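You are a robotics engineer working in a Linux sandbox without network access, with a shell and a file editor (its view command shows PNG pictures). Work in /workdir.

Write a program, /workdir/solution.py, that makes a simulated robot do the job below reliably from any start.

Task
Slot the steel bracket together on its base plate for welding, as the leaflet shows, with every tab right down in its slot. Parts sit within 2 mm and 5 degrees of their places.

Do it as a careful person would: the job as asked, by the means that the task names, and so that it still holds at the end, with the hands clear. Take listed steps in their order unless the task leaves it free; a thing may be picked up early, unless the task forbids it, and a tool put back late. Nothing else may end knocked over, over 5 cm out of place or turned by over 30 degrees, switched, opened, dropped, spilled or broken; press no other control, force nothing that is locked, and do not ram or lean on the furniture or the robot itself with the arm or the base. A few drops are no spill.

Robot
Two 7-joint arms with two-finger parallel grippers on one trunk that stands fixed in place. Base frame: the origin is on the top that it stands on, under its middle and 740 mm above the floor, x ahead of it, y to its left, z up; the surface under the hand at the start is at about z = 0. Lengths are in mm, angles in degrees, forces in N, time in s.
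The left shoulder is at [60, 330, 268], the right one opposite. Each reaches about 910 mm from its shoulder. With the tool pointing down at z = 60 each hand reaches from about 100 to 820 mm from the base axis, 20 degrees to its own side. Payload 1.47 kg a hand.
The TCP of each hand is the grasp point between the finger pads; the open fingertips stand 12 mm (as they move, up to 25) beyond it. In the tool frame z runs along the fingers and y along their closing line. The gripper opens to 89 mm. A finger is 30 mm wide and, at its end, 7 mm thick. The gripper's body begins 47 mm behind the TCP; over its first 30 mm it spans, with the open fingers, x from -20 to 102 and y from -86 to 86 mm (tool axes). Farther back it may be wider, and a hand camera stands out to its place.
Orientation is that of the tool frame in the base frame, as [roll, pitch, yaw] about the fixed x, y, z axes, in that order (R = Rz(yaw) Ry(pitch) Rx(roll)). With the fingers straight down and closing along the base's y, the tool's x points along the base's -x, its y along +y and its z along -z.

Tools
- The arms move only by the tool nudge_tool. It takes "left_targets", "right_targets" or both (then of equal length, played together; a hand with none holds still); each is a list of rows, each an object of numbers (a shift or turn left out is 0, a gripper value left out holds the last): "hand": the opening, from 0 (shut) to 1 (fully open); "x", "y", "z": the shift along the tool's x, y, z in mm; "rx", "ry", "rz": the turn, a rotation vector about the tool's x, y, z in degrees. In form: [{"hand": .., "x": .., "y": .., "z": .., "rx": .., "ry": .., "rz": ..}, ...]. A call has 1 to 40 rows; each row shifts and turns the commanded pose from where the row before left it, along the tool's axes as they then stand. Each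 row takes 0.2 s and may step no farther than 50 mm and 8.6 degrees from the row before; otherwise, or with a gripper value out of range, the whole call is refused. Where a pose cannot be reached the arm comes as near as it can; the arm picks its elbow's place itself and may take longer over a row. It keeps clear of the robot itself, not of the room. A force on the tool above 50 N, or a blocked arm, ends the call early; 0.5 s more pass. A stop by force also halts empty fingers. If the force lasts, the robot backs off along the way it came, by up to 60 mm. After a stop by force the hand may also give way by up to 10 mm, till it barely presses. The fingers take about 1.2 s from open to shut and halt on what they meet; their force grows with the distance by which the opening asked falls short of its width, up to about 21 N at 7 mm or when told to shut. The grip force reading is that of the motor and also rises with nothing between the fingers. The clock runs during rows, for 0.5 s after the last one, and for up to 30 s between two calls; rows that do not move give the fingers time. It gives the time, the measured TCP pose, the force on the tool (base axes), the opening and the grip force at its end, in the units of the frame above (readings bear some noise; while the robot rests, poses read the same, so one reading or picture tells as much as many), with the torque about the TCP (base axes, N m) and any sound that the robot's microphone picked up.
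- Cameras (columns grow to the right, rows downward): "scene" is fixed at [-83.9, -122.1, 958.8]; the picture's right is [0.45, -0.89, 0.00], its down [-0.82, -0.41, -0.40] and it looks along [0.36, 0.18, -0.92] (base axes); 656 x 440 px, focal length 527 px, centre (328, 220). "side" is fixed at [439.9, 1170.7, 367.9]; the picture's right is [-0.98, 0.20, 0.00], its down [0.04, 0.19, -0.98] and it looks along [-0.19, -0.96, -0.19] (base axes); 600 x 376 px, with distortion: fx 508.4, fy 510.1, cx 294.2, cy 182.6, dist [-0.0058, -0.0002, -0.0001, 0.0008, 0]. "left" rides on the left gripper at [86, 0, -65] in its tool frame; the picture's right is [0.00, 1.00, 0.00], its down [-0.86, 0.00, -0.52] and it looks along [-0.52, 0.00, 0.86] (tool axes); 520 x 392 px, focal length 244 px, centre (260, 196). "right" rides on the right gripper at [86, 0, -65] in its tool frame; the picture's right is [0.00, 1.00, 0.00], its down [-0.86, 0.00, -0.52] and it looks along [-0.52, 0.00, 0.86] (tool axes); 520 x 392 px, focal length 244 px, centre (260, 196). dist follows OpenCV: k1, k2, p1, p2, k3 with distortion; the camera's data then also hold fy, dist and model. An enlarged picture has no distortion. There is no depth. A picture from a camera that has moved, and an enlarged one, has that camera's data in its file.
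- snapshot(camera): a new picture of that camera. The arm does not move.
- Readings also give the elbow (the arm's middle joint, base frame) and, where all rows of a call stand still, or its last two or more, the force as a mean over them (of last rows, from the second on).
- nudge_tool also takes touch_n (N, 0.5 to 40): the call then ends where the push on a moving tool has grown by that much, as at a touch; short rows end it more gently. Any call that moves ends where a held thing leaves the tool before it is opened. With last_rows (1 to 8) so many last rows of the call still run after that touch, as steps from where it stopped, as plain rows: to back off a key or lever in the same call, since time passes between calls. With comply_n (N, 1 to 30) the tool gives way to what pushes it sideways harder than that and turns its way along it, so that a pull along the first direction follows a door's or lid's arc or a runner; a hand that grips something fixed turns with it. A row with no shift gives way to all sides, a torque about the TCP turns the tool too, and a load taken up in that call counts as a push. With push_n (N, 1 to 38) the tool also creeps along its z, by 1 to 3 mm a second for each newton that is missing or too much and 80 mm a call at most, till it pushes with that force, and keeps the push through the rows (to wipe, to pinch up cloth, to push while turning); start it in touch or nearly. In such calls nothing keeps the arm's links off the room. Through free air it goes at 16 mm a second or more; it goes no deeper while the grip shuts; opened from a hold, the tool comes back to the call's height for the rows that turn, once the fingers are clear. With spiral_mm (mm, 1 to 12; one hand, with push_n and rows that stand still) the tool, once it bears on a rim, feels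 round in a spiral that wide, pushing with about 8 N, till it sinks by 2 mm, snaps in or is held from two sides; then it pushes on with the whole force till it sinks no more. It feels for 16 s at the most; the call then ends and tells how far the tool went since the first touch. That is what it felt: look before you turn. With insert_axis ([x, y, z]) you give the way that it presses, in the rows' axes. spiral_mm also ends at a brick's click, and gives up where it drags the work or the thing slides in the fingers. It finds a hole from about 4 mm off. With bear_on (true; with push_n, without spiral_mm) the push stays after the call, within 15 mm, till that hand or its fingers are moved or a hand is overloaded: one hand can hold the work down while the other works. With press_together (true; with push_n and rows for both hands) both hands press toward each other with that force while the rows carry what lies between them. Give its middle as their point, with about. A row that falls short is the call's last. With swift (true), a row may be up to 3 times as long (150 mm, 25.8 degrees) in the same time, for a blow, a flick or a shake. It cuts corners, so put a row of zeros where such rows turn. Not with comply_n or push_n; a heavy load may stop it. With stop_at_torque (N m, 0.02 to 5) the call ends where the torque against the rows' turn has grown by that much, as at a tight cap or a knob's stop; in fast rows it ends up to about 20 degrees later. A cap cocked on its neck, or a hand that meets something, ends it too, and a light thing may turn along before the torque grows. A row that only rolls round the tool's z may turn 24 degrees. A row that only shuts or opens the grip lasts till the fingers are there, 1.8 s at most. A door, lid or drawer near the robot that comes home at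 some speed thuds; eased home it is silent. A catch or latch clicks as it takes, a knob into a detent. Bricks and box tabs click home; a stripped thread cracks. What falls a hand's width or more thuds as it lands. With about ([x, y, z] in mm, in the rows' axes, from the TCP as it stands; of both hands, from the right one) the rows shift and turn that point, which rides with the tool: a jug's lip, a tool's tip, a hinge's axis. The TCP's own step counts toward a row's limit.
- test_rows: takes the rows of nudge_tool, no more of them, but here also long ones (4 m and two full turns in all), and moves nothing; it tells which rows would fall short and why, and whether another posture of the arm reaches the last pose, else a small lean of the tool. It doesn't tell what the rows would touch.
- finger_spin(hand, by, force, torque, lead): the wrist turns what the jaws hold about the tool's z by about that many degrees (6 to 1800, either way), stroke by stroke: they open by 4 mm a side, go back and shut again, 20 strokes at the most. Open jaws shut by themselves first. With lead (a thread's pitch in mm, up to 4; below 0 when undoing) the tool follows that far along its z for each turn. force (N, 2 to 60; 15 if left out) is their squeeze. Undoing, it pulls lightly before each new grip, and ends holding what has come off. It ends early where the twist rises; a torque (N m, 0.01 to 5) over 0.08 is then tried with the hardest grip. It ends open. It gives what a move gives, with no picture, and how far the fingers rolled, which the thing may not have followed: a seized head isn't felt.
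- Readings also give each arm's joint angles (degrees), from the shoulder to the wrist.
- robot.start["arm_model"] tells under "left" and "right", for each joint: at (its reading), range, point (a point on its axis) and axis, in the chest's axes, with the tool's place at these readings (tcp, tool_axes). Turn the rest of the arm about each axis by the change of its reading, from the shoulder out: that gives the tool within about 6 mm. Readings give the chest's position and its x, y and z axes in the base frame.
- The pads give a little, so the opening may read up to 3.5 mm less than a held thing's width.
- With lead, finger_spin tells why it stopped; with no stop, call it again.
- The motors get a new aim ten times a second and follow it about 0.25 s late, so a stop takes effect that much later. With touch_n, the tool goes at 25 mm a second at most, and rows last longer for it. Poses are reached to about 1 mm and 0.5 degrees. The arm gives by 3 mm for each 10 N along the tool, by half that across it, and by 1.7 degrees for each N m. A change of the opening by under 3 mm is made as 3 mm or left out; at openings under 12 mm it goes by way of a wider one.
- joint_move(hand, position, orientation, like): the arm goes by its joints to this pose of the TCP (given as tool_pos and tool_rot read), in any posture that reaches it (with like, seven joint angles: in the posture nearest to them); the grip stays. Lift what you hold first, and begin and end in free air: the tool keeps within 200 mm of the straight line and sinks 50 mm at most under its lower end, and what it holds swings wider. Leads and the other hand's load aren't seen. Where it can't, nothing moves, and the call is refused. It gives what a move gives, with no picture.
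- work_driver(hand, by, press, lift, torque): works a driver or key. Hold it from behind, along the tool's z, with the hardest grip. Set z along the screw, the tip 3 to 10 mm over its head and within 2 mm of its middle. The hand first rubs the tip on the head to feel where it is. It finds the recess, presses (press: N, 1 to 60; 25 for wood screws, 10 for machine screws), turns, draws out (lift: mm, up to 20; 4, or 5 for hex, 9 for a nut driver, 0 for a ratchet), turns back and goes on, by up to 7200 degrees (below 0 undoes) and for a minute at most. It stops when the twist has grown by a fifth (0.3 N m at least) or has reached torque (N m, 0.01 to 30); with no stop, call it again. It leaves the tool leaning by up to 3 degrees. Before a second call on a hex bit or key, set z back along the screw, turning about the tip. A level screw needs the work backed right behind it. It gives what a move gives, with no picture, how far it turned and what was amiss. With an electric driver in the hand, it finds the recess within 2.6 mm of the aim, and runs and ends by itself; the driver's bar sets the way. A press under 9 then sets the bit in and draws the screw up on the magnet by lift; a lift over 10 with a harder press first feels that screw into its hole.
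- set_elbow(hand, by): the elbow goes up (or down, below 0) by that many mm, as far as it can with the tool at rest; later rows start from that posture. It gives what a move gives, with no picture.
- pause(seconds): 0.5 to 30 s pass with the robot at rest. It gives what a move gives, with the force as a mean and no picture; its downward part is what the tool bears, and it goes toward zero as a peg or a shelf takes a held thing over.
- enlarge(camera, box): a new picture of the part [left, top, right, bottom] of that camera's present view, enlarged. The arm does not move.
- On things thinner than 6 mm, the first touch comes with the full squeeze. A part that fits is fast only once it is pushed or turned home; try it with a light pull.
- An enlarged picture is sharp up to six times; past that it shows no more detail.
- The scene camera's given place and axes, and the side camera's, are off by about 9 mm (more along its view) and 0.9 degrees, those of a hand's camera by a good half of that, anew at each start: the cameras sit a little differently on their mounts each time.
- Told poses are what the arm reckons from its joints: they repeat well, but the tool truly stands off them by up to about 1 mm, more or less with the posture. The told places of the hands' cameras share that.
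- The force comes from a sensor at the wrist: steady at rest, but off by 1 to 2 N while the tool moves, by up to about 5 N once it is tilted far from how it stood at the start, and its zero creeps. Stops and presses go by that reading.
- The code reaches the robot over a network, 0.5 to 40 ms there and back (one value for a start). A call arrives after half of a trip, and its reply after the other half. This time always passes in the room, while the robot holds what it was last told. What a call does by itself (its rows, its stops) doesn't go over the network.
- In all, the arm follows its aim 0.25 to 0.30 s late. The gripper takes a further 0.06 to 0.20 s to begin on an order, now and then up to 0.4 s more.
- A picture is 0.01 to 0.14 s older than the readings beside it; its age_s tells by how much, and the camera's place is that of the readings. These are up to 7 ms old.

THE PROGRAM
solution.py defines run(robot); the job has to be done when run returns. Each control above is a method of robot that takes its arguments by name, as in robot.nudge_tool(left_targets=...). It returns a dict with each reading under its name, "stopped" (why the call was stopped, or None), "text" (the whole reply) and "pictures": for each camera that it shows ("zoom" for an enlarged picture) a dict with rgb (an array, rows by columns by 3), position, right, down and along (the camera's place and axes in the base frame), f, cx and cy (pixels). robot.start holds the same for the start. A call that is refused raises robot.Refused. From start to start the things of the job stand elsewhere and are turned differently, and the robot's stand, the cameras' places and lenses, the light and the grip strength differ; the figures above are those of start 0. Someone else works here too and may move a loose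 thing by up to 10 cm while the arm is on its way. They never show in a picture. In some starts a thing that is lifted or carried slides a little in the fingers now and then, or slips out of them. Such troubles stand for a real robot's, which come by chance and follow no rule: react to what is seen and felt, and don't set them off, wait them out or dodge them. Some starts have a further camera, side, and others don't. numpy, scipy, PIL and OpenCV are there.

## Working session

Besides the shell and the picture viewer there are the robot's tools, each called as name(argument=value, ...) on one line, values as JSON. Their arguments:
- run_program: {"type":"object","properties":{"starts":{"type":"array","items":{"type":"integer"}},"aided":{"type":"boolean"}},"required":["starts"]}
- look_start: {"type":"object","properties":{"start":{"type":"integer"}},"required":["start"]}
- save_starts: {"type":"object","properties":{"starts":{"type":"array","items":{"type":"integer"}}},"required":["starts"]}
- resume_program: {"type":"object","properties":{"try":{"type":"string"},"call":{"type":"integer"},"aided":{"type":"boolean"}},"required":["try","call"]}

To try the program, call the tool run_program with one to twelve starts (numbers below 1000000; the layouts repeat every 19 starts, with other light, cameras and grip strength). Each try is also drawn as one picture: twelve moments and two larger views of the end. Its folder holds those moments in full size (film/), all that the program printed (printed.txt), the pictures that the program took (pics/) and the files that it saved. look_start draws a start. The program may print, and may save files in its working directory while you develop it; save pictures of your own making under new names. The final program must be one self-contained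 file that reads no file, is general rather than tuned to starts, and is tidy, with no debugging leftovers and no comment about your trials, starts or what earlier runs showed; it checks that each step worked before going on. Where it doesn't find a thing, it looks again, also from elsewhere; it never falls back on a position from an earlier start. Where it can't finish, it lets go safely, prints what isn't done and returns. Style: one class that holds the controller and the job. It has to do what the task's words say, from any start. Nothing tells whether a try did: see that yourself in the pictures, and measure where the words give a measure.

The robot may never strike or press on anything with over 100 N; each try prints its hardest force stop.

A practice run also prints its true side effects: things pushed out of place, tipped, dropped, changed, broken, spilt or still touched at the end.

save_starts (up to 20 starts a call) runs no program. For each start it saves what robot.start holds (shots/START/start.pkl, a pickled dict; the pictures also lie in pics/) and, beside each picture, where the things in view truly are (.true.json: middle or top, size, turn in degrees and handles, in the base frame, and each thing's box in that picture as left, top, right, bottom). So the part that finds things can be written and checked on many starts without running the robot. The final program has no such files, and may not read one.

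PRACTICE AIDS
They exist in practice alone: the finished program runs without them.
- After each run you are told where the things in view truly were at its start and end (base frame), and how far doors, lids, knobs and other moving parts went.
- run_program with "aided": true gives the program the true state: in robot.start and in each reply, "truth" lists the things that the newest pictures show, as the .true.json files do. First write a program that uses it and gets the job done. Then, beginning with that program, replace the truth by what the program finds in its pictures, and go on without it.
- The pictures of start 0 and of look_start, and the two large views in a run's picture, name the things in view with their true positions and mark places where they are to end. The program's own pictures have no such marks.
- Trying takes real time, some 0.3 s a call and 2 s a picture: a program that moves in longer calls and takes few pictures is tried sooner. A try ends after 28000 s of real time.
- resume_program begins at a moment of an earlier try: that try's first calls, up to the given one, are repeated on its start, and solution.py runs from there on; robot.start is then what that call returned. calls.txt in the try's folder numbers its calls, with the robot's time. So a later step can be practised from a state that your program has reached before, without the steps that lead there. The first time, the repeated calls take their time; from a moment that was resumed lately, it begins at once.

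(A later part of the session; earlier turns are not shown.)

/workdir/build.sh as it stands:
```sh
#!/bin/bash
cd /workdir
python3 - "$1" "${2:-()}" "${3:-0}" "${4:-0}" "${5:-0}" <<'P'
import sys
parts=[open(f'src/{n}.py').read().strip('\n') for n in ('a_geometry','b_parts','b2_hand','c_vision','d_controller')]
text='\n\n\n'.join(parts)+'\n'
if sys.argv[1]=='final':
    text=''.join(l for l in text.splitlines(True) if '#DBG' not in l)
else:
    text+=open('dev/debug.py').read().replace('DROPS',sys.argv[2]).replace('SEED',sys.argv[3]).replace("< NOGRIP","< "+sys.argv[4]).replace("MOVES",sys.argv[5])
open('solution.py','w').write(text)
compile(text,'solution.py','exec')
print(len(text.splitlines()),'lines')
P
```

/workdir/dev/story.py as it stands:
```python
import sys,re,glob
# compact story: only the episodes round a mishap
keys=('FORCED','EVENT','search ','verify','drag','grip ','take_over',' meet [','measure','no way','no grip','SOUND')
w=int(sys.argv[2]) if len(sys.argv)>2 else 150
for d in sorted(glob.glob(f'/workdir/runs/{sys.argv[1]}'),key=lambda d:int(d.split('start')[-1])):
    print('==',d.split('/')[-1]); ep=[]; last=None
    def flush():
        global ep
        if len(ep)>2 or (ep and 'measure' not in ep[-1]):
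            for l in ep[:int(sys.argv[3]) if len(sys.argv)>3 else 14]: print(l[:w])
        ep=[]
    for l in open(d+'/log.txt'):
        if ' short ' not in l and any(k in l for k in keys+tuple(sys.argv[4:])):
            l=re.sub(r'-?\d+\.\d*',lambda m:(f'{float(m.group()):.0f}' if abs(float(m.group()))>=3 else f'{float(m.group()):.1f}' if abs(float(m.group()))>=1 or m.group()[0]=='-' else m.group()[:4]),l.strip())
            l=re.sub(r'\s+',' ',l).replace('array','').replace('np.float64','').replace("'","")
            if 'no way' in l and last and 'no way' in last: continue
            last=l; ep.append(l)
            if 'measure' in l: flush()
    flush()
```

run_program(starts=[1004,1008,1009,1012,1016,1018], aided=true)

```text
start 1004: the program ran to its end; ended at 891 s after 487 calls; force stops 0; side effects: none; picture: runs/032_start1004/film.png
truly, at the start (base frame, mm): slotted base plate middle [276.0, 18.0, 5.0], turned -12.0 degrees; long web middle [260.0, 215.0, 40.0], turned 0.0 degrees; cross rib middle [260.0, 265.0, 44.0], turned 0.0 degrees; end plate middle [260.0, 315.0, 29.0], turned 0.0 degrees; cross rib middle [260.0, -115.0, 44.0], turned 0.0 degrees; end plate middle [260.0, -165.0, 29.0], turned 0.0 degrees; top plate middle [300.0, -250.0, 16.0], turned 0.0 degrees; round boss middle [266.0, -317.0, 15.0], turned -165.0 degrees; leaflet middle [544.0, 115.0, 133.0], turned -85.0 degrees; parts bin middle [600.0, -420.0, 35.0], turned -87.0 degrees; arc screen middle [780.0, 50.0, 194.0], turned 0.0 degrees
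truly, at the end (base frame, mm): slotted base plate middle [276.0, 18.0, 5.0], turned -12.0 degrees; long web middle [276.0, 18.0, 35.0], turned -12.0 degrees; cross rib middle [300.0, 13.0, 39.0], turned 78.0 degrees; end plate middle [204.0, 34.0, 24.0], turned -102.0 degrees; cross rib middle [252.0, 24.0, 39.0], turned -102.0 degrees; end plate middle [348.0, 3.0, 24.0], turned -103.0 degrees; top plate middle [276.0, 19.0, 74.0], turned -13.0 degrees; round boss middle [276.0, 19.0, 86.0], turned -162.0 degrees; parts bin middle [600.0, -420.0, 35.0], turned -87.0 degrees; parts bin middle [600.0, 520.0, 35.0], turned -93.0 degrees
The bracket is fitted up, every part right down.

start 1008: the program ran to its end; ended at 1374 s after 692 calls; force stops 0; side effects: none; picture: runs/032_start1008/film.png
truly, at the start (base frame, mm): slotted base plate middle [240.0, 79.0, 5.0], turned 162.0 degrees; long web middle [310.0, 265.0, 40.0], turned 0.0 degrees; cross rib middle [310.0, 315.0, 44.0], turned 0.0 degrees; end plate middle [310.0, 365.0, 29.0], turned 0.0 degrees; cross rib middle [310.0, -65.0, 44.0], turned 0.0 degrees; end plate middle [310.0, -115.0, 29.0], turned 0.0 degrees; top plate middle [350.0, -200.0, 16.0], turned 0.0 degrees; round boss middle [431.0, 118.0, 15.0], turned 106.0 degrees; leaflet middle [584.0, 86.0, 133.0], turned -91.0 degrees; arc screen middle [830.0, 100.0, 194.0], turned 0.0 degrees
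truly, at the end (base frame, mm): slotted base plate middle [240.0, 80.0, 5.0], turned 162.0 degrees; long web middle [240.0, 80.0, 35.0], turned -18.0 degrees; cross rib middle [216.0, 88.0, 39.0], turned 72.0 degrees; end plate middle [170.0, 103.0, 24.0], turned 72.0 degrees; cross rib middle [263.0, 72.0, 39.0], turned -109.0 degrees; end plate middle [309.0, 57.0, 24.0], turned 71.0 degrees; top plate middle [240.0, 79.0, 74.0], turned -19.0 degrees; round boss middle [240.0, 80.0, 86.0], turned -83.0 degrees
The bracket is fitted up, every part right down.

start 1009: the program ran to its end; ended at 906 s after 452 calls; force stops 0; side effects: none; picture: runs/032_start1009/film.png
truly, at the start (base frame, mm): slotted base plate middle [284.0, 95.0, 5.0], turned -91.0 degrees; long web middle [310.0, 265.0, 40.0], turned 0.0 degrees; cross rib middle [310.0, 315.0, 44.0], turned 0.0 degrees; end plate middle [310.0, 365.0, 29.0], turned 0.0 degrees; cross rib middle [310.0, -65.0, 44.0], turned 0.0 degrees; end plate middle [310.0, -115.0, 29.0], turned 0.0 degrees; top plate middle [357.0, -196.0, 16.0], turned -1.0 degrees; round boss middle [121.0, 74.0, 15.0], turned 91.0 degrees; leaflet middle [589.0, 35.0, 133.0], turned -87.0 degrees
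truly, at the end (base frame, mm): slotted base plate middle [284.0, 95.0, 5.0], turned -91.0 degrees; long web middle [284.0, 94.0, 35.0], turned 89.0 degrees; cross rib middle [284.0, 119.0, 39.0], turned -1.0 degrees; end plate middle [285.0, 168.0, 24.0], turned -1.0 degrees; cross rib middle [284.0, 69.0, 39.0], turned -1.0 degrees; end plate middle [283.0, 21.0, 24.0], turned -1.0 degrees; top plate middle [284.0, 94.0, 74.0], turned -91.0 degrees; round boss middle [284.0, 93.0, 86.0], turned 51.0 degrees
The bracket is fitted up, every part right down.

start 1012: the program ran to its end; ended at 912 s after 543 calls; force stops 0; side effects: none; picture: runs/032_start1012/film.png
truly, at the start (base frame, mm): slotted base plate middle [353.0, 116.0, 5.0], turned -101.0 degrees; long web middle [310.0, 265.0, 40.0], turned 0.0 degrees; cross rib middle [310.0, 315.0, 44.0], turned 0.0 degrees; end plate middle [310.0, 365.0, 29.0], turned 0.0 degrees; cross rib middle [310.0, -65.0, 44.0], turned 0.0 degrees; end plate middle [310.0, -115.0, 29.0], turned 0.0 degrees; top plate middle [350.0, -204.0, 16.0], turned 0.0 degrees; round boss middle [99.0, -185.0, 15.0], turned 159.0 degrees; leaflet middle [581.0, 95.0, 133.0], turned -93.0 degrees
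truly, at the end (base frame, mm): slotted base plate middle [353.0, 116.0, 5.0], turned -101.0 degrees; long web middle [353.0, 116.0, 35.0], turned 79.0 degrees; cross rib middle [358.0, 141.0, 39.0], turned -12.0 degrees; end plate middle [339.0, 43.0, 24.0], turned -11.0 degrees; cross rib middle [348.0, 92.0, 39.0], turned -11.0 degrees; end plate middle [368.0, 188.0, 24.0], turned -11.0 degrees; top plate middle [353.0, 116.0, 74.0], turned -102.0 degrees; round boss middle [352.0, 117.0, 86.0], turned -107.0 degrees
The bracket is fitted up, every part right down.

start 1016: the program ran to its end; ended at 871 s after 452 calls; force stops 0; side effects: none; picture: runs/032_start1016/film.png
truly, at the start (base frame, mm): slotted base plate middle [245.0, 128.0, 5.0], turned -173.0 degrees; long web middle [310.0, 265.0, 40.0], turned 0.0 degrees; cross rib middle [310.0, 315.0, 44.0], turned 0.0 degrees; end plate middle [310.0, 365.0, 29.0], turned 0.0 degrees; cross rib middle [310.0, -65.0, 44.0], turned 0.0 degrees; end plate middle [310.0, -115.0, 29.0], turned 0.0 degrees; top plate middle [355.0, -202.0, 16.0], turned -4.0 degrees; round boss middle [427.0, 64.0, 15.0], turned 30.0 degrees; leaflet middle [601.0, 102.0, 133.0], turned -94.0 degrees
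truly, at the end (base frame, mm): slotted base plate middle [245.0, 128.0, 5.0], turned -173.0 degrees; long web middle [246.0, 128.0, 35.0], turned 7.0 degrees; cross rib middle [270.0, 131.0, 39.0], turned -83.0 degrees; end plate middle [319.0, 136.0, 24.0], turned 97.0 degrees; cross rib middle [221.0, 125.0, 39.0], turned -83.0 degrees; end plate middle [172.0, 119.0, 24.0], turned -83.0 degrees; top plate middle [246.0, 128.0, 74.0], turned 6.0 degrees; round boss middle [246.0, 127.0, 86.0], turned 36.0 degrees
The bracket is fitted up, every part right down.

start 1018: the program ran to its end; ended at 1224 s after 619 calls; force stops 0; side effects: none; picture: runs/032_start1018/film.png
truly, at the start (base frame, mm): slotted base plate middle [291.0, 98.0, 5.0], turned -59.0 degrees; long web middle [310.0, 265.0, 40.0], turned 0.0 degrees; cross rib middle [310.0, 315.0, 44.0], turned 0.0 degrees; end plate middle [310.0, 365.0, 29.0], turned 0.0 degrees; cross rib middle [310.0, -65.0, 44.0], turned 0.0 degrees; end plate middle [310.0, -115.0, 29.0], turned 0.0 degrees; top plate middle [345.0, -205.0, 16.0], turned 7.0 degrees; round boss middle [238.0, -144.0, 15.0], turned 150.0 degrees; leaflet middle [613.0, 80.0, 133.0], turned -88.0 degrees; parts bin middle [650.0, -370.0, 35.0], turned -87.0 degrees; arc screen middle [830.0, 100.0, 194.0], turned 0.0 degrees; parts bin middle [650.0, 570.0, 35.0], turned -93.0 degrees
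truly, at the end (base frame, mm): slotted base plate middle [291.0, 98.0, 5.0], turned -59.0 degrees; long web middle [291.0, 98.0, 35.0], turned 121.0 degrees; cross rib middle [278.0, 119.0, 39.0], turned 31.0 degrees; end plate middle [252.0, 161.0, 24.0], turned -149.0 degrees; cross rib middle [304.0, 76.0, 39.0], turned 31.0 degrees; end plate middle [330.0, 35.0, 24.0], turned 32.0 degrees; top plate middle [291.0, 98.0, 74.0], turned -59.0 degrees; round boss middle [291.0, 98.0, 86.0], turned 106.0 degrees
The bracket is fitted up, every part right down.
```

```bash
cd /workdir && grep -H -E "joint_move|bumped|place failed|no grip|drag" runs/032*/log.txt | sed 's/runs.032_//' | cut -c1-200; python3 dev/story.py '032_start1008' 130 24
```

```text
start1004/log.txt:680 joint_move left [301.2 450.4 299.7 179.9   0.1 179.9] [  89.9   20.  -131.6  117.8 -164.7  -76.2  -47.3] [280, 450, 260]
start1004/log.txt:684 joint_moved left [ 280.2  449.7  259.7 -179.9    0.1 -180. ] [  54.2  -83.9  -42.9  143.7  -46.   110.1 -151.1]
start1008/log.txt:148 no grip (forced)
start1008/log.txt:160 drag left [ 300.89  206.14   30.71 -180.      0.   -150.  ] [ 70.48 -25.65   0.  ]
start1009/log.txt:805 place failed [ 329.1  334.6  133.5  179.7   -0.1 -149.8]
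start1009/log.txt:829 joint_move right [ 299.7 -449.9  300.6 -179.8   -0.2  179.9] [ -96.9   95.6  144.6  131.7  -51.1  132.4 -132.5] [280, -450, 340]
start1009/log.txt:834 joint_moved right [ 280.  -450.2  339.8  179.9   -0.3  180. ] [  58.   -75.1  -35.9  130.2  -38.7  115.8 -151.7]
start1012/log.txt:28 joint_move left [342.7 136.1 200.4 179.8 -24.7 -69.8] [ 149.7   55.8 -132.8  155.5   65.    72.   -89.4] [280, 100, 260]
start1012/log.txt:31 joint_moved left [280.4 100.1 259.9 180.   -0.1 179.9] [  83.6  -36.7  -30.2  139.5  -18.2   74.1 -116.3]
start1012/log.txt:590 joint_move right [239.3 -11.  199.8 119.6 -61.2 147. ] [  34.7  -35.3    7.5  176.4  123.1   53.7 -170.1] [280, -100, 260]
start1012/log.txt:593 joint_moved right [ 280.  -100.   259.4 -179.8    0.1 -179.9] [  83.5  -36.7  -30.   139.6  -18.2   74.1 -116.2]
start1018/log.txt:418 no grip 0
start1018/log.txt:428 drag left [ 247.75  198.3    38.86  180.      0.   -120.  ] [-75.   0.   0.]
== 032_start1008
79 grip left [ 310 265 73 -180 0. -180] tips [ 0. 0. 34] 6 24 True cost 0.33 beyond 0
100 FORCED long web [ 281 191 164 -180 -0.2 173 ]
100 EVENT (long web, [301, 207, 3], -3, 90) (cross rib, [310, 315, 44], 0.0, 0)
127 search 16 3 long web 0.85 [302 232 4 91 0.16 -3] [281 191 15 ] (0, ([-0.2, -0.8, 0.27]), -0.1, 90)
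148 verify 19 3 long web 0.85 [302 232 4 -90 0.18 177 ] [301 206 3] (0, ([-0.1, -0.9, 0.45]), -0.0, 90)
148 no grip (forced)
160 drag left [ 301 206 31 -180 0. -150 ] [ 70 -26 0. ]
200 search 23 3 long web 0.84 [355 213 4 91 0.02 -2.9] [302 232 15 ] (0, ([-0.3, -0.2 , 0.56]), 0.1, 90)
224 verify 26 3 long web 0.87 [355 212 3 -91 -0.1 177 ] [354 187 4] (0, ([-0.2 , -0.5, 0.13]), 0.1, 90)
224 grip left [354 182 21 179 -0.1 177 ] tips [ 0. 2.5 30 ] 60 72 False cost 6 beyond 0
259 meet [239 18 162 -45 -2.2 180 ] giver [ 242 10 196 -135 -2.2 180] taker [ 209 -21 202 -135 2.2 -0.2 ] taking [ 32 -0.0 56 180 
262 take_over 31 long web 0.77 [-0.3 0.24 -0.3 1.2 -0.0 0.08] (0, ([-0.1, 0.55, -0.6]), -0.1, 44)
282 SOUND heard thud
282 play right 29 {touch_n: 5} [ 225 2.4 194 -147 2.0 40] [ 0.3 -0.3 -0.5] 0.00 E [ 19 -347 562] [ 35 -18 11 145 43 60 -19] stoppe
283 EVENT (long web, [235, 34, 13], 39, 90) (cross rib, [310, -65, 44], 0.0, 0)
305 search 34 3 long web 0.83 [219 53 13 89 0.01 39 ] [238 35 15 ] (1, ([-0.0, -0.9, 0.58]), -0.2, 90)
330 verify 37 3 long web 0.84 [219 53 13 90 -0.0 39] [235 33 14] (0, ([-0.1, -0.9, 0.3 ]), -0.2, 90)
330 grip left [ 238 30 32 -180 0.02 -141] tips [-0.0 -2.5 30 ] 60 72 False cost 5 beyond 0
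352 SOUND heard thud
352 play left 17 {} [ 240 29 191 -174 0.1 -146] [-0.2 -0.4 -0.2] 32 E [ 3 386 555] [ 50 -26 9 149 4 50 -91] stopped in row 5 (left
354 EVENT (long web, [238, 31, 13], 39, 90) (cross rib, [310, -65, 44], 0.0, 0)
374 search 43 3 long web 0.82 [ 221 50 13 -89 0.17 -141 ] [237 30 15 ] (1, ([-0.8, -0.6, 0.58]), -0.2, 90)
396 verify 46 3 long web 0.85 [221 50 13 89 -0.1 39 ] [237 30 14] (0, ([-0.5, -0.7, 0.38]), -0.2, 90)
396 grip left [ 240 27 32 -179 0.13 -141 ] tips [-0.0 -2.5 30 ] 60 72 False cost 5 beyond 0
426 meet [ 239 18 162 -45 -1.8 -180] giver [ 240 10 197 -135 -2.1 180] taker [ 281 -21 200 135 -1.8 -180] taking [-40 0. 56 180 0.
428 take_over 51 long web 0.75 [ 0.01 -0.1 -0.3 0.61 -0.1 -0.1] (0, ([0.08, 0.17, 0.47]), 0.1, 45)
448 SOUND heard thud
448 play right 11 {touch_n: 5} [279 33 178 162 -1.0 169] [-0.1 0.3 -0.2] 0.00 E [ 73 -367 563] [ 79 -16 -22 147 3 32 -114] stopped
450 EVENT (long web, [264, 29, 13], -3, 90) (cross rib, [310, -65, 44], 0.0, 0)
475 search 54 3 long web 0.83 [265 55 13 -90 -0.1 177] [240 50 15 ] (0, ([-0.7, 0.03, 0.18]), -0.2, 90)
497 verify 57 3 long web 0.86 [265 55 13 -90 0.05 177 ] [263 29 13] (0, ([-0.7, -0.1, 0.17]), -0.2, 90)
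497 grip left [ 263 25 32 -180 0.05 177 ] tips [ 0. 2.5 30 ] 60 72 False cost 6 beyond 0
527 meet [ 239 18 162 -45 -2.0 -180] giver [ 240 10 196 -135 -1.9 180] taker [ 281 -21 200 135 -2.0 -180] taking [-40 0. 56 180 0.
529 take_over 62 long web 0.74 [ 0.47 -1.3 0.02 -0.4 -0.3 -0.5] (0, ([0.06, 0.58, 0.76]), 0.0, 45)
584 measure [68, 69] long web 0.74 [-0.1 0.09 -0.6 0.33 -0.1 0.06] (0, ([ 0.21, -0.0, 0.16]), -0.0, 0)
686 grip left [ 333 315 68 180 0. -180] tips [23 -0.0 29] 6 24 True cost 0.33 beyond 0
700 FORCED cross rib [333 315 129 180 0.2 180 ]
700 EVENT (cross rib, [323, 314, 44], 0.0, 0) (end plate, [310, 365, 29], 0.0, 0)
724 search 87 3 cross rib 0.67 [323 313 15 0.55 0.17 180] [310 315 15 ] (0, ([ 0.26, -0.3, 0.7 ]), -0.4, 0)
752 verify 90 3 cross rib 0.68 [323 314 15 -0.5 -0.0 0.03] [323 314 45 ] (0, ([ 0.23, -0.2, 0.3 ]), 0.0, 0)
752 grip left [ 346 314 68 -180 0.04 -180] tips [23 -0.0 29] 6 24 True cost 0.33 beyond 0
830 play left 5 {push_n: 10, insert_axis: [0.00, -0.0, 0.99], spiral_mm: 2} [ 222 110 64 -180 0.6 -108] [-0.4 -0.2 5 ] 6 E [ 90 41
852 grip right [ 334 -114 52 -180 0. -180] tips [23 -0.0 13] 6 24 True cost 0.56 beyond 0
877 FORCED end plate [ 302 35 144 -180 -0.3 72]
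877 EVENT (long web, [239, 80, 35], -18, 0) (cross rib, [216, 88, 39], 72, 0) (cross rib, [263, 72, 39], -108, 0) (end plate, [291
901 search 109 3 end plate 0.72 [304 12 13 -89 0.01 74 ] [310 57 15 ] (0, ([-0.4, -0.2, 0.48]), -0.6, 90)
924 verify 112 3 end plate 0.75 [304 12 13 -89 -0.0 75] [291 16 13] (0, ([-0.4, -0.2, 0.38]), -0.4, 90)
924 grip left [ 284 -8 35 179 15 -106] tips [-19 1.0 14] 44 56 False cost 6 beyond 0
960 meet [ 240 10 170 -44 12 -169] giver [258 20 201 135 -2.0 -0.1] taker [ 217 -21 192 -136 -12 11] taking [ 23 -0.0 38 180 0. 18
962 take_over 117 end plate 0.83 [-0.1 0.06 0.33 0.08 -0.1 0.45] (1, ([0.35, 0.85, 0.58]), 0.8, 45)
1038 measure [123, 124] end plate 0.72 [ 0.45 -0.6 0.45 0.25 -0.2 -0.1] (0, ([0.85, 0.22, 0.29]), 0.8, 0)
1215 EVENT (round boss, [451, 150, 16], 150, 90)
1235 search 147 3 round boss 0.62 [448 145 14 -81 -24 -33] [432 118 15 ] (1, ([ 0.61, 1.3, -1.2]), -2.9, 90)
1258 verify 150 3 round boss 0.72 [448 144 16 -88 -26 -31 ] [452 151 15] (0, ([ 0.23, -0.2, -0.3]), -0.9, 90)
1258 grip left [ 450 145 31 176 1.5 -120] tips [-5 8 2.6 ] 32 44 False cost 5 beyond 0
1291 meet [236 4 176 31 -45 89] giver [ 238 14 188 -153 37 130] taker [ 254 -21 201 135 -0.9 -180] taking [ -0.0 2.8 39 180 30 90 
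1293 take_over 155 round boss 0.52 [ 0.5 -0.6 -1.0 -0.1 0.18 -0.2] (0, ([0.26, 0.67, 0.3 ]), -58, 54)
1342 measure [161, 162] round boss 0.82 [-0.3 -0.2 0.5 0.19 0.53 -0.1] (0, ([-0.0, -0.0 , -0.7]), 65, 0)
```

```bash
cd /workdir && rm -rf src_v3 && cp -r src src_v3 && ./build.sh final && awk 'length>120{print FILENAME": "FNR": "length}' solution.py; grep -c DBG solution.py; cp solution.py solution_final2.py
```

```text
1503 lines
0
```

run_program(starts=[34,35,36,37,38,39,40,41,42,43,44,45])

```text
start 34: the program ran to its end; ended at 649 s after 336 calls; force stops 0; side effects: none; picture: runs/033_start34/film.png
truly, at the start (base frame, mm): slotted base plate middle [250.0, 88.0, 5.0], turned -33.0 degrees; long web middle [260.0, 215.0, 40.0], turned 0.0 degrees; cross rib middle [260.0, 265.0, 44.0], turned 0.0 degrees; end plate middle [260.0, 315.0, 29.0], turned 0.0 degrees; cross rib middle [260.0, -115.0, 44.0], turned 0.0 degrees; end plate middle [260.0, -165.0, 29.0], turned 0.0 degrees; top plate middle [300.0, -250.0, 16.0], turned 0.0 degrees; round boss middle [218.0, -203.0, 15.0], turned 96.0 degrees; leaflet middle [521.0, 95.0, 133.0], turned -97.0 degrees; arc screen middle [780.0, 50.0, 194.0], turned 0.0 degrees; parts bin middle [600.0, -420.0, 35.0], turned -87.0 degrees; parts bin middle [600.0, 520.0, 35.0], turned -93.0 degrees
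truly, at the end (base frame, mm): slotted base plate middle [249.0, 89.0, 5.0], turned -33.0 degrees; long web middle [249.0, 89.0, 35.0], turned -33.0 degrees; cross rib middle [228.0, 103.0, 39.0], turned 57.0 degrees; end plate middle [187.0, 129.0, 24.0], turned 57.0 degrees; cross rib middle [270.0, 75.0, 39.0], turned -123.0 degrees; end plate middle [311.0, 49.0, 24.0], turned -123.0 degrees; top plate middle [249.0, 89.0, 74.0], turned -33.0 degrees; round boss middle [249.0, 90.0, 86.0], turned 155.0 degrees; parts bin middle [600.0, -420.0, 35.0], turned -87.0 degrees; parts bin middle [600.0, 520.0, 35.0], turned -93.0 degrees
The bracket is fitted up, every part right down.

start 35: the program ran to its end; ended at 627 s after 328 calls; force stops 0; side effects: none; picture: runs/033_start35/film.png
truly, at the start (base frame, mm): slotted base plate middle [276.0, 18.0, 5.0], turned -12.0 degrees; long web middle [260.0, 215.0, 40.0], turned 0.0 degrees; cross rib middle [260.0, 265.0, 44.0], turned 0.0 degrees; end plate middle [260.0, 315.0, 29.0], turned 0.0 degrees; cross rib middle [260.0, -115.0, 44.0], turned 0.0 degrees; end plate middle [260.0, -165.0, 29.0], turned 0.0 degrees; top plate middle [300.0, -250.0, 16.0], turned 0.0 degrees; round boss middle [266.0, -317.0, 15.0], turned -165.0 degrees; leaflet middle [544.0, 115.0, 133.0], turned -85.0 degrees; arc screen middle [780.0, 50.0, 194.0], turned 0.0 degrees
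truly, at the end (base frame, mm): slotted base plate middle [276.0, 18.0, 5.0], turned -12.0 degrees; long web middle [276.0, 18.0, 35.0], turned -12.0 degrees; cross rib middle [252.0, 24.0, 39.0], turned 78.0 degrees; end plate middle [204.0, 34.0, 24.0], turned 77.0 degrees; cross rib middle [300.0, 13.0, 39.0], turned -102.0 degrees; end plate middle [348.0, 3.0, 24.0], turned -102.0 degrees; top plate middle [276.0, 19.0, 74.0], turned -12.0 degrees; round boss middle [276.0, 19.0, 86.0], turned -162.0 degrees; parts bin middle [600.0, -420.0, 35.0], turned -87.0 degrees; parts bin middle [600.0, 520.0, 35.0], turned -93.0 degrees
The bracket is fitted up, every part right down.

start 36: the program ran to its end; ended at 632 s after 371 calls; force stops 0; side effects: none; picture: runs/033_start36/film.png
truly, at the start (base frame, mm): slotted base plate middle [318.0, 97.0, 5.0], turned 127.0 degrees; long web middle [310.0, 265.0, 40.0], turned 0.0 degrees; cross rib middle [310.0, 315.0, 44.0], turned 0.0 degrees; end plate middle [310.0, 365.0, 29.0], turned 0.0 degrees; cross rib middle [310.0, -65.0, 44.0], turned 0.0 degrees; end plate middle [310.0, -115.0, 29.0], turned 0.0 degrees; top plate middle [350.0, -200.0, 16.0], turned 0.0 degrees; round boss middle [160.0, -202.0, 15.0], turned -31.0 degrees; leaflet middle [586.0, 225.0, 133.0], turned -102.0 degrees; arc screen middle [830.0, 100.0, 194.0], turned 0.0 degrees; parts bin middle [650.0, 570.0, 35.0], turned -93.0 degrees
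truly, at the end (base frame, mm): slotted base plate middle [318.0, 97.0, 5.0], turned 127.0 degrees; long web middle [318.0, 97.0, 35.0], turned -53.0 degrees; cross rib middle [303.0, 117.0, 39.0], turned 37.0 degrees; end plate middle [273.0, 156.0, 24.0], turned 37.0 degrees; cross rib middle [333.0, 77.0, 39.0], turned 37.0 degrees; end plate middle [363.0, 38.0, 24.0], turned 37.0 degrees; top plate middle [318.0, 97.0, 74.0], turned -54.0 degrees; round boss middle [319.0, 97.0, 86.0], turned 22.0 degrees; leaflet middle [586.0, 225.0, 133.0], turned -102.0 degrees
The bracket is fitted up, every part right down.

start 37: the program ran to its end; ended at 609 s after 308 calls; force stops 0; side effects: none; picture: runs/033_start37/film.png
truly, at the start (base frame, mm): slotted base plate middle [224.0, 32.0, 5.0], turned 148.0 degrees; long web middle [260.0, 215.0, 40.0], turned 0.0 degrees; cross rib middle [260.0, 265.0, 44.0], turned 0.0 degrees; end plate middle [260.0, 315.0, 29.0], turned 0.0 degrees; cross rib middle [260.0, -115.0, 44.0], turned 0.0 degrees; end plate middle [260.0, -165.0, 29.0], turned 0.0 degrees; top plate middle [300.0, -250.0, 16.0], turned 0.0 degrees; round boss middle [434.0, -122.0, 15.0], turned 9.0 degrees; leaflet middle [514.0, 134.0, 133.0], turned -93.0 degrees; parts bin middle [600.0, -420.0, 35.0], turned -87.0 degrees; arc screen middle [780.0, 50.0, 194.0], turned 0.0 degrees
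truly, at the end (base frame, mm): slotted base plate middle [224.0, 32.0, 5.0], turned 149.0 degrees; long web middle [224.0, 32.0, 35.0], turned -31.0 degrees; cross rib middle [202.0, 46.0, 39.0], turned 59.0 degrees; end plate middle [161.0, 71.0, 24.0], turned 58.0 degrees; cross rib middle [245.0, 20.0, 39.0], turned -121.0 degrees; end plate middle [287.0, -6.0, 24.0], turned -122.0 degrees; top plate middle [224.0, 33.0, 74.0], turned -31.0 degrees; round boss middle [224.0, 33.0, 86.0], turned -38.0 degrees; parts bin middle [600.0, -420.0, 35.0], turned -87.0 degrees; parts bin middle [600.0, 520.0, 35.0], turned -93.0 degrees; leaflet middle [514.0, 134.0, 133.0], turned -93.0 degrees
The bracket is fitted up, every part right down.

start 38: the program ran to its end; ended at 603 s after 338 calls; force stops 0; side effects: none; picture: runs/033_start38/film.png
truly, at the start (base frame, mm): slotted base plate middle [199.0, 29.0, 5.0], turned 83.0 degrees; long web middle [260.0, 215.0, 40.0], turned 0.0 degrees; cross rib middle [260.0, 265.0, 44.0], turned 0.0 degrees; end plate middle [260.0, 315.0, 29.0], turned 0.0 degrees; cross rib middle [260.0, -115.0, 44.0], turned 0.0 degrees; end plate middle [260.0, -165.0, 29.0], turned 0.0 degrees; top plate middle [300.0, -247.0, 16.0], turned -6.0 degrees; round boss middle [87.0, -220.0, 15.0], turned 50.0 degrees; leaflet middle [548.0, 167.0, 133.0], turned -88.0 degrees; arc screen middle [780.0, 50.0, 194.0], turned 0.0 degrees
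truly, at the end (base frame, mm): slotted base plate middle [199.0, 29.0, 5.0], turned 83.0 degrees; long web middle [199.0, 29.0, 35.0], turned 83.0 degrees; cross rib middle [202.0, 53.0, 39.0], turned -8.0 degrees; end plate middle [208.0, 102.0, 24.0], turned -8.0 degrees; cross rib middle [196.0, 4.0, 39.0], turned -7.0 degrees; end plate middle [190.0, -45.0, 24.0], turned -7.0 degrees; top plate middle [199.0, 29.0, 74.0], turned -97.0 degrees; round boss middle [199.0, 29.0, 86.0], turned 114.0 degrees; parts bin middle [600.0, -420.0, 35.0], turned -87.0 degrees; parts bin middle [600.0, 520.0, 35.0], turned -93.0 degrees; leaflet middle [548.0, 167.0, 133.0], turned -88.0 degrees
The bracket is fitted up, every part right down.

start 39: the program ran to its end; ended at 753 s after 390 calls; force stops 0; side effects: none; picture: runs/033_start39/film.png
truly, at the start (base frame, mm): slotted base plate middle [240.0, 79.0, 5.0], turned 162.0 degrees; long web middle [310.0, 265.0, 40.0], turned 0.0 degrees; cross rib middle [310.0, 315.0, 44.0], turned 0.0 degrees; end plate middle [310.0, 365.0, 29.0], turned 0.0 degrees; cross rib middle [310.0, -65.0, 44.0], turned 0.0 degrees; end plate middle [310.0, -115.0, 29.0], turned 0.0 degrees; top plate middle [350.0, -200.0, 16.0], turned 0.0 degrees; round boss middle [431.0, 118.0, 15.0], turned 106.0 degrees; leaflet middle [584.0, 86.0, 133.0], turned -91.0 degrees; parts bin middle [650.0, 570.0, 35.0], turned -93.0 degrees
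truly, at the end (base frame, mm): slotted base plate middle [240.0, 79.0, 5.0], turned 162.0 degrees; long web middle [240.0, 79.0, 35.0], turned -18.0 degrees; cross rib middle [216.0, 87.0, 39.0], turned 72.0 degrees; end plate middle [170.0, 102.0, 24.0], turned 72.0 degrees; cross rib middle [264.0, 72.0, 39.0], turned -108.0 degrees; end plate middle [310.0, 56.0, 24.0], turned -108.0 degrees; top plate middle [240.0, 79.0, 74.0], turned -18.0 degrees; round boss middle [239.0, 79.0, 86.0], turned 106.0 degrees
The bracket is fitted up, every part right down.

start 40: the program ran to its end; ended at 708 s after 361 calls; force stops 0; side effects: none; picture: runs/033_start40/film.png
truly, at the start (base frame, mm): slotted base plate middle [284.0, 95.0, 5.0], turned -91.0 degrees; long web middle [310.0, 265.0, 40.0], turned 0.0 degrees; cross rib middle [310.0, 315.0, 44.0], turned 0.0 degrees; end plate middle [310.0, 365.0, 29.0], turned 0.0 degrees; cross rib middle [310.0, -65.0, 44.0], turned 0.0 degrees; end plate middle [310.0, -115.0, 29.0], turned 0.0 degrees; top plate middle [357.0, -196.0, 16.0], turned -1.0 degrees; round boss middle [121.0, 74.0, 15.0], turned 91.0 degrees; leaflet middle [589.0, 35.0, 133.0], turned -87.0 degrees; parts bin middle [650.0, -370.0, 35.0], turned -87.0 degrees; arc screen middle [830.0, 100.0, 194.0], turned 0.0 degrees
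truly, at the end (base frame, mm): slotted base plate middle [284.0, 95.0, 5.0], turned -91.0 degrees; long web middle [284.0, 95.0, 35.0], turned 89.0 degrees; cross rib middle [284.0, 120.0, 39.0], turned -1.0 degrees; end plate middle [285.0, 168.0, 24.0], turned -1.0 degrees; cross rib middle [284.0, 70.0, 39.0], turned -1.0 degrees; end plate middle [283.0, 21.0, 24.0], turned -1.0 degrees; top plate middle [284.0, 95.0, 74.0], turned -91.0 degrees; round boss middle [284.0, 95.0, 86.0], turned 15.0 degrees
The bracket is fitted up, every part right down.

start 41: the program ran to its end; ended at 641 s after 371 calls; force stops 0; side effects: none; picture: runs/033_start41/film.png
truly, at the start (base frame, mm): slotted base plate middle [310.0, 112.0, 5.0], turned 124.0 degrees; long web middle [310.0, 265.0, 40.0], turned 0.0 degrees; cross rib middle [310.0, 315.0, 44.0], turned 0.0 degrees; end plate middle [310.0, 365.0, 29.0], turned 0.0 degrees; cross rib middle [310.0, -65.0, 44.0], turned 0.0 degrees; end plate middle [310.0, -115.0, 29.0], turned 0.0 degrees; top plate middle [359.0, -201.0, 16.0], turned -1.0 degrees; round boss middle [159.0, -216.0, 15.0], turned -166.0 degrees; leaflet middle [577.0, 41.0, 133.0], turned -83.0 degrees
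truly, at the end (base frame, mm): slotted base plate middle [310.0, 112.0, 5.0], turned 124.0 degrees; long web middle [310.0, 112.0, 35.0], turned 124.0 degrees; cross rib middle [296.0, 133.0, 39.0], turned 35.0 degrees; end plate middle [268.0, 173.0, 24.0], turned 34.0 degrees; cross rib middle [324.0, 92.0, 39.0], turned 35.0 degrees; end plate middle [352.0, 51.0, 24.0], turned 35.0 degrees; top plate middle [309.0, 112.0, 74.0], turned -56.0 degrees; round boss middle [309.0, 113.0, 86.0], turned -116.0 degrees
The bracket is fitted up, every part right down.

start 42: the program ran to its end; ended at 1767 s after 980 calls; force stops 0; side effects: none; picture: runs/033_start42/film.png
truly, at the start (base frame, mm): slotted base plate middle [280.0, -40.0, 5.0], turned -166.0 degrees; long web middle [210.0, 165.0, 40.0], turned 0.0 degrees; cross rib middle [210.0, 215.0, 44.0], turned 0.0 degrees; end plate middle [210.0, 265.0, 29.0], turned 0.0 degrees; cross rib middle [210.0, -165.0, 44.0], turned 0.0 degrees; end plate middle [210.0, -215.0, 29.0], turned 0.0 degrees; top plate middle [250.0, -300.0, 16.0], turned 0.0 degrees; round boss middle [111.0, -124.0, 15.0], turned 147.0 degrees; leaflet middle [512.0, 17.0, 133.0], turned -88.0 degrees; parts bin middle [550.0, -470.0, 35.0], turned -87.0 degrees; arc screen middle [730.0, 0.0, 194.0], turned 0.0 degrees
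truly, at the end (base frame, mm): slotted base plate middle [278.0, -42.0, 5.0], turned -167.0 degrees; long web middle [278.0, -42.0, 35.0], turned 13.0 degrees; cross rib middle [302.0, -36.0, 39.0], turned 104.0 degrees; end plate middle [350.0, -25.0, 24.0], turned 104.0 degrees; cross rib middle [254.0, -47.0, 39.0], turned -77.0 degrees; end plate middle [206.0, -58.0, 24.0], turned -76.0 degrees; top plate middle [279.0, -41.0, 74.0], turned 13.0 degrees; round boss middle [279.0, -42.0, 86.0], turned -77.0 degrees; parts bin middle [550.0, 470.0, 35.0], turned -93.0 degrees; parts bin middle [584.0, -470.0, 35.0], turned -95.0 degrees
The bracket is fitted up, every part right down.

start 43: the program ran to its end; ended at 651 s after 364 calls; force stops 0; side effects: none; picture: runs/033_start43/film.png
truly, at the start (base frame, mm): slotted base plate middle [353.0, 116.0, 5.0], turned -101.0 degrees; long web middle [310.0, 265.0, 40.0], turned 0.0 degrees; cross rib middle [310.0, 315.0, 44.0], turned 0.0 degrees; end plate middle [310.0, 365.0, 29.0], turned 0.0 degrees; cross rib middle [310.0, -65.0, 44.0], turned 0.0 degrees; end plate middle [310.0, -115.0, 29.0], turned 0.0 degrees; top plate middle [350.0, -204.0, 16.0], turned 0.0 degrees; round boss middle [99.0, -185.0, 15.0], turned 159.0 degrees; leaflet middle [581.0, 95.0, 133.0], turned -93.0 degrees; arc screen middle [830.0, 100.0, 194.0], turned 0.0 degrees; parts bin middle [650.0, -370.0, 35.0], turned -87.0 degrees
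truly, at the end (base frame, mm): slotted base plate middle [353.0, 116.0, 5.0], turned -101.0 degrees; long web middle [353.0, 116.0, 35.0], turned 79.0 degrees; cross rib middle [358.0, 141.0, 39.0], turned -11.0 degrees; end plate middle [368.0, 188.0, 24.0], turned -11.0 degrees; cross rib middle [348.0, 92.0, 39.0], turned -11.0 degrees; end plate middle [338.0, 44.0, 24.0], turned -11.0 degrees; top plate middle [353.0, 116.0, 74.0], turned -101.0 degrees; round boss middle [353.0, 117.0, 86.0], turned -103.0 degrees
The bracket is fitted up, every part right down.

start 44: the program ran to its end; ended at 625 s after 318 calls; force stops 0; side effects: none; picture: runs/033_start44/film.png
truly, at the start (base frame, mm): slotted base plate middle [238.0, 86.0, 5.0], turned -25.0 degrees; long web middle [310.0, 265.0, 40.0], turned 0.0 degrees; cross rib middle [310.0, 315.0, 44.0], turned 0.0 degrees; end plate middle [310.0, 365.0, 29.0], turned 0.0 degrees; cross rib middle [310.0, -65.0, 44.0], turned 0.0 degrees; end plate middle [310.0, -115.0, 29.0], turned 0.0 degrees; top plate middle [350.0, -200.0, 16.0], turned 0.0 degrees; round boss middle [366.0, -322.0, 15.0], turned -57.0 degrees; leaflet middle [556.0, 71.0, 133.0], turned -81.0 degrees
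truly, at the end (base frame, mm): slotted base plate middle [238.0, 86.0, 5.0], turned -25.0 degrees; long web middle [238.0, 86.0, 35.0], turned -25.0 degrees; cross rib middle [215.0, 97.0, 39.0], turned 65.0 degrees; end plate middle [171.0, 118.0, 24.0], turned 65.0 degrees; cross rib middle [260.0, 76.0, 39.0], turned -116.0 degrees; end plate middle [305.0, 55.0, 24.0], turned -115.0 degrees; top plate middle [238.0, 87.0, 74.0], turned -25.0 degrees; round boss middle [238.0, 87.0, 86.0], turned -52.0 degrees
The bracket is fitted up, every part right down.

start 45: the program ran to its end; ended at 687 s after 349 calls; force stops 0; side effects: none; picture: runs/033_start45/film.png
truly, at the start (base frame, mm): slotted base plate middle [250.0, 108.0, 5.0], turned 123.0 degrees; long web middle [260.0, 265.0, 40.0], turned 0.0 degrees; cross rib middle [260.0, 315.0, 44.0], turned 0.0 degrees; end plate middle [260.0, 365.0, 29.0], turned 0.0 degrees; cross rib middle [260.0, -65.0, 44.0], turned 0.0 degrees; end plate middle [260.0, -115.0, 29.0], turned 0.0 degrees; top plate middle [304.0, -204.0, 16.0], turned 1.0 degrees; round boss middle [248.0, -322.0, 15.0], turned 13.0 degrees; leaflet middle [502.0, 153.0, 133.0], turned -86.0 degrees; arc screen middle [780.0, 100.0, 194.0], turned 0.0 degrees; parts bin middle [600.0, -370.0, 35.0], turned -87.0 degrees
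truly, at the end (base frame, mm): slotted base plate middle [250.0, 109.0, 5.0], turned 123.0 degrees; long web middle [250.0, 109.0, 35.0], turned 123.0 degrees; cross rib middle [237.0, 130.0, 39.0], turned 33.0 degrees; end plate middle [210.0, 170.0, 24.0], turned 33.0 degrees; cross rib middle [264.0, 88.0, 39.0], turned 33.0 degrees; end plate middle [290.0, 47.0, 24.0], turned 33.0 degrees; top plate middle [250.0, 110.0, 74.0], turned -57.0 degrees; round boss middle [251.0, 110.0, 86.0], turned 16.0 degrees; leaflet middle [502.0, 153.0, 133.0], turned -86.0 degrees; parts bin middle [600.0, -370.0, 35.0], turned -87.0 degrees; parts bin middle [600.0, 570.0, 35.0], turned -93.0 degrees
The bracket is fitted up, every part right down.
```

View /workdir/runs/033_start42/film.png

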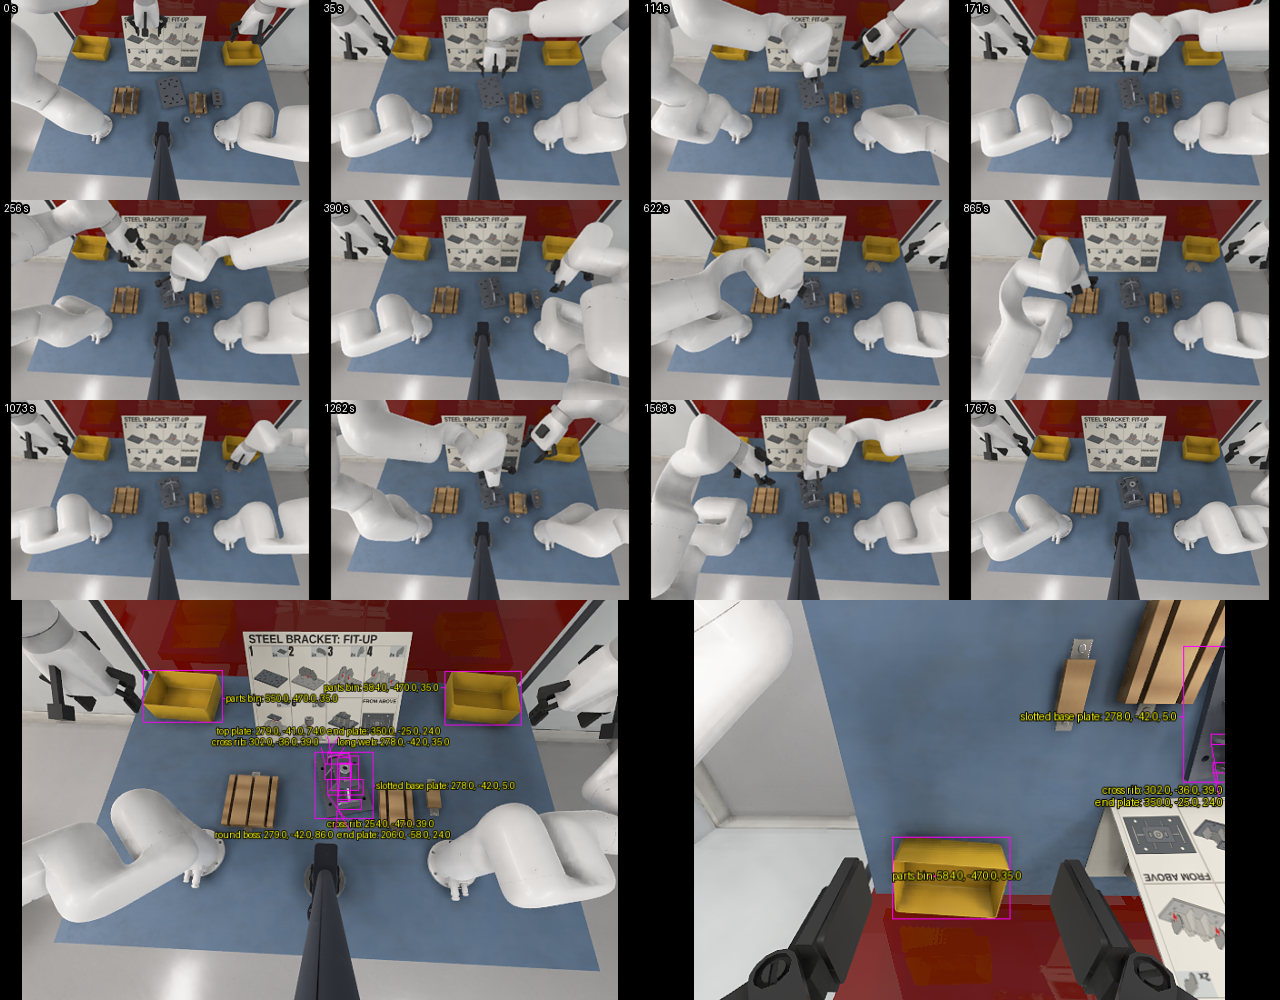

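```bash
cd /workdir/runs/033_start42 && grep -v -E "test_rows|nudge_tool" calls.txt | awk '{printf "%s:%s:%s ", $1,int($2),substr($4,1,2)}' | fold -w 220; echo; ls pics | head -4; ls pics | wc -l; cat pics/$(ls pics | grep json | tail -1) | head -c 600
```

```text
7:10:sn 10:13:en 13:18:en 16:22:en 21:33:en 24:38:en 27:42:en 30:48:sn 33:51:sn 38:56:sn 41:59:sn 44:80:en 48:84:en 51:89:en 59:114:en 60:114:en 68:137:sn 71:140:en 74:145:en 77:149:en 80:165:en 83:170:en 86:178:en 89:18
5:en 93:190:en 96:195:en 104:215:en 105:215:en 107:218:en 108:218:en 114:227:en 115:227:en 119:233:en 120:233:en 127:257:en 128:257:en 135:281:en 136:281:en 145:307:en 146:307:en 157:330:pa 164:346:sn 167:350:en 170:357:
en 173:361:en 176:372:en 179:379:en 183:399:sn 186:402:sn 191:407:sn 194:410:sn 197:418:en 201:423:en 204:427:en 213:455:en 214:455:en 216:459:en 217:459:en 221:466:en 222:466:en 229:475:en 230:475:en 236:487:en 237:487:
en 243:503:sn 246:506:sn 251:512:sn 254:514:sn 259:527:en 262:532:en 265:536:en 268:550:en 271:553:en 276:570:en 279:575:en 282:579:en 285:595:en 288:600:en 293:617:en 296:621:en 299:628:en 302:642:en 305:646:en 308:659:
en 311:662:en 314:668:en 317:679:en 320:684:en 325:704:en 328:711:en 331:719:en 334:731:en 337:734:en 342:753:en 345:759:en 348:767:en 351:781:en 354:785:en 359:800:en 362:806:en 365:813:en 368:824:en 371:826:en 376:843:
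en 379:850:en 382:858:en 385:869:en 388:872:en 391:885:en 394:890:en 397:893:en 400:902:en 403:906:en 406:909:en 409:915:en 412:920:en 415:932:en 418:935:en 421:939:en 426:951:en 429:957:en 432:961:en 435:974:en 438:978:
en 441:992:en 474:995:en 515:997:en 564:1007:en 613:1008:en 616:1023:en 619:1027:en 622:1031:en 625:1043:en 630:1049:en 635:1056:en 646:1089:sn 649:1094:en 652:1098:en 655:1104:en 658:1119:en 661:1124:en 664:1128:en 675:
1162:sn 678:1167:en 681:1171:en 684:1175:en 687:1188:en 690:1194:en 693:1197:en 697:1205:en 700:1212:en 709:1232:en 710:1232:en 723:1261:en 724:1261:en 726:1265:en 727:1265:en 734:1276:en 735:1276:en 739:1282:en 740:1282
:en 746:1295:en 747:1295:en 752:1308:en 756:1313:en 759:1319:en 768:1348:en 769:1348:en 771:1354:en 772:1354:en 782:1371:en 783:1371:en 789:1386:en 793:1391:en 796:1396:en 799:1401:pa 804:1408:sn 807:1412:en 810:1418:en 
813:1421:en 816:1435:en 819:1440:en 822:1444:en 826:1454:en 829:1459:en 837:1480:en 838:1480:en 840:1486:en 841:1486:en 848:1499:en 849:1499:en 854:1512:en 858:1517:en 861:1523:en 870:1550:en 871:1550:en 873:1553:en 874:
1553:en 883:1567:en 884:1567:en 890:1580:en 894:1587:en 897:1593:en 900:1598:pa 905:1607:sn 908:1615:en 911:1620:en 914:1628:en 917:1637:en 920:1643:en 923:1648:en 927:1659:en 930:1665:en 939:1684:en 940:1684:en 954:1721
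:en 955:1721:en 957:1724:en 958:1724:en 966:1736:en 967:1736:en 972:1749:en 975:1753:en 978:1758:en 
000_left.json
000_left.png
000_right.json
000_right.png
450
{"position": [285.0, -114.3, 183.4], "right": [-0.8614, -0.3507, -0.3674], "down": [-0.4427, 0.1635, 0.8817], "along": [-0.2491, 0.9221, -0.2961], "f": 677.0, "cx": 255.8, "cy": -16.7, "age_s": 0.04}
```

```bash
cd /workdir/runs/033_start42 && sed -n 120,168p calls.txt | awk '{printf "%s:%s:%s ", $1,$2,substr($4,1,2)}' | fold -w 220; echo; ls pics | grep png | sed -n 30,48p | tr '\n' ' '; ls film
```

```text
120:233.5:en 121:234.7:nu 122:235.9:nu 123:237.9:nu 124:239.4:nu 125:256.1:nu 126:257.3:nu 127:257.3:en 128:257.3:en 129:258.7:nu 130:260.0:nu 131:261.7:nu 132:263.2:nu 133:280.0:nu 134:281.0:nu 135:281.0:en 136:281.1:en
 137:282.5:nu 138:283.6:nu 139:284.7:nu 140:285.8:nu 141:288.1:nu 142:289.6:nu 143:306.3:nu 144:307.3:nu 145:307.3:en 146:307.4:en 147:309.0:nu 148:310.1:nu 149:311.2:nu 150:312.3:nu 151:314.0:nu 152:315.6:nu 153:323.6:n
u 154:326.7:nu 155:326.7:te 156:329.1:nu 157:330.6:pa 158:330.6:te 159:339.1:nu 160:339.2:te 161:342.9:nu 162:342.9:te 163:346.6:nu 164:346.6:sn 165:348.0:te 166:350.7:nu 167:350.7:en 168:350.7:te 
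1024_zoom.png 1025_zoom.png 1031_zoom.png 1034_zoom.png 1037_zoom.png 103_zoom.png 106_zoom.png 110_zoom.png 114_zoom.png 118_zoom.png 127_zoom.png 128_zoom.png 130_zoom.png 131_zoom.png 138_zoom.png 139_zoom.png 144_zoom.png 145_zoom.png 153_zoom.png 00_0s.png
01_35s.png
02_114s.png
03_171s.png
04_256s.png
05_390s.png
06_622s.png
07_865s.png
08_1073s.png
09_1262s.png
10_1568s.png
11_1767s.png
```

```bash
cd /workdir/runs/033_start42 && python3 - <<'E'
import cv2,glob,numpy as np,os
fs=sorted(glob.glob('pics/*.png'),key=lambda p:int(os.path.basename(p).split('_')[0]))
print([os.path.basename(f)[:-4] for f in fs[22:52]])
ims=[cv2.imread(f) for f in sorted(glob.glob('film/*.png'))]
print(ims[0].shape)
h,w=ims[0].shape[:2]
cr=[cv2.resize(ims[k][int(h*.1):int(h*.5),int(w*.62):int(w*.92)],None,fx=1.3,fy=1.3) for k in (4,5,6,7,8,9,11)]
cr.append(cr[0]*0)
cv2.imwrite('/tmp/a.png',np.vstack([np.hstack(cr[:4]),np.hstack(cr[4:])]))
E
```

```text
['091_zoom', '095_zoom', '099_zoom', '103_zoom', '106_zoom', '110_zoom', '114_zoom', '118_zoom', '127_zoom', '128_zoom', '130_zoom', '131_zoom', '138_zoom', '139_zoom', '144_zoom', '145_zoom', '153_zoom', '154_zoom', '162_zoom', '163_zoom', '173_zoom', '174_zoom', '194_right', '197_zoom', '200_zoom', '204_zoom', '207_zoom', '210_zoom', '215_right', '218_right']
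(400, 640, 3)
```

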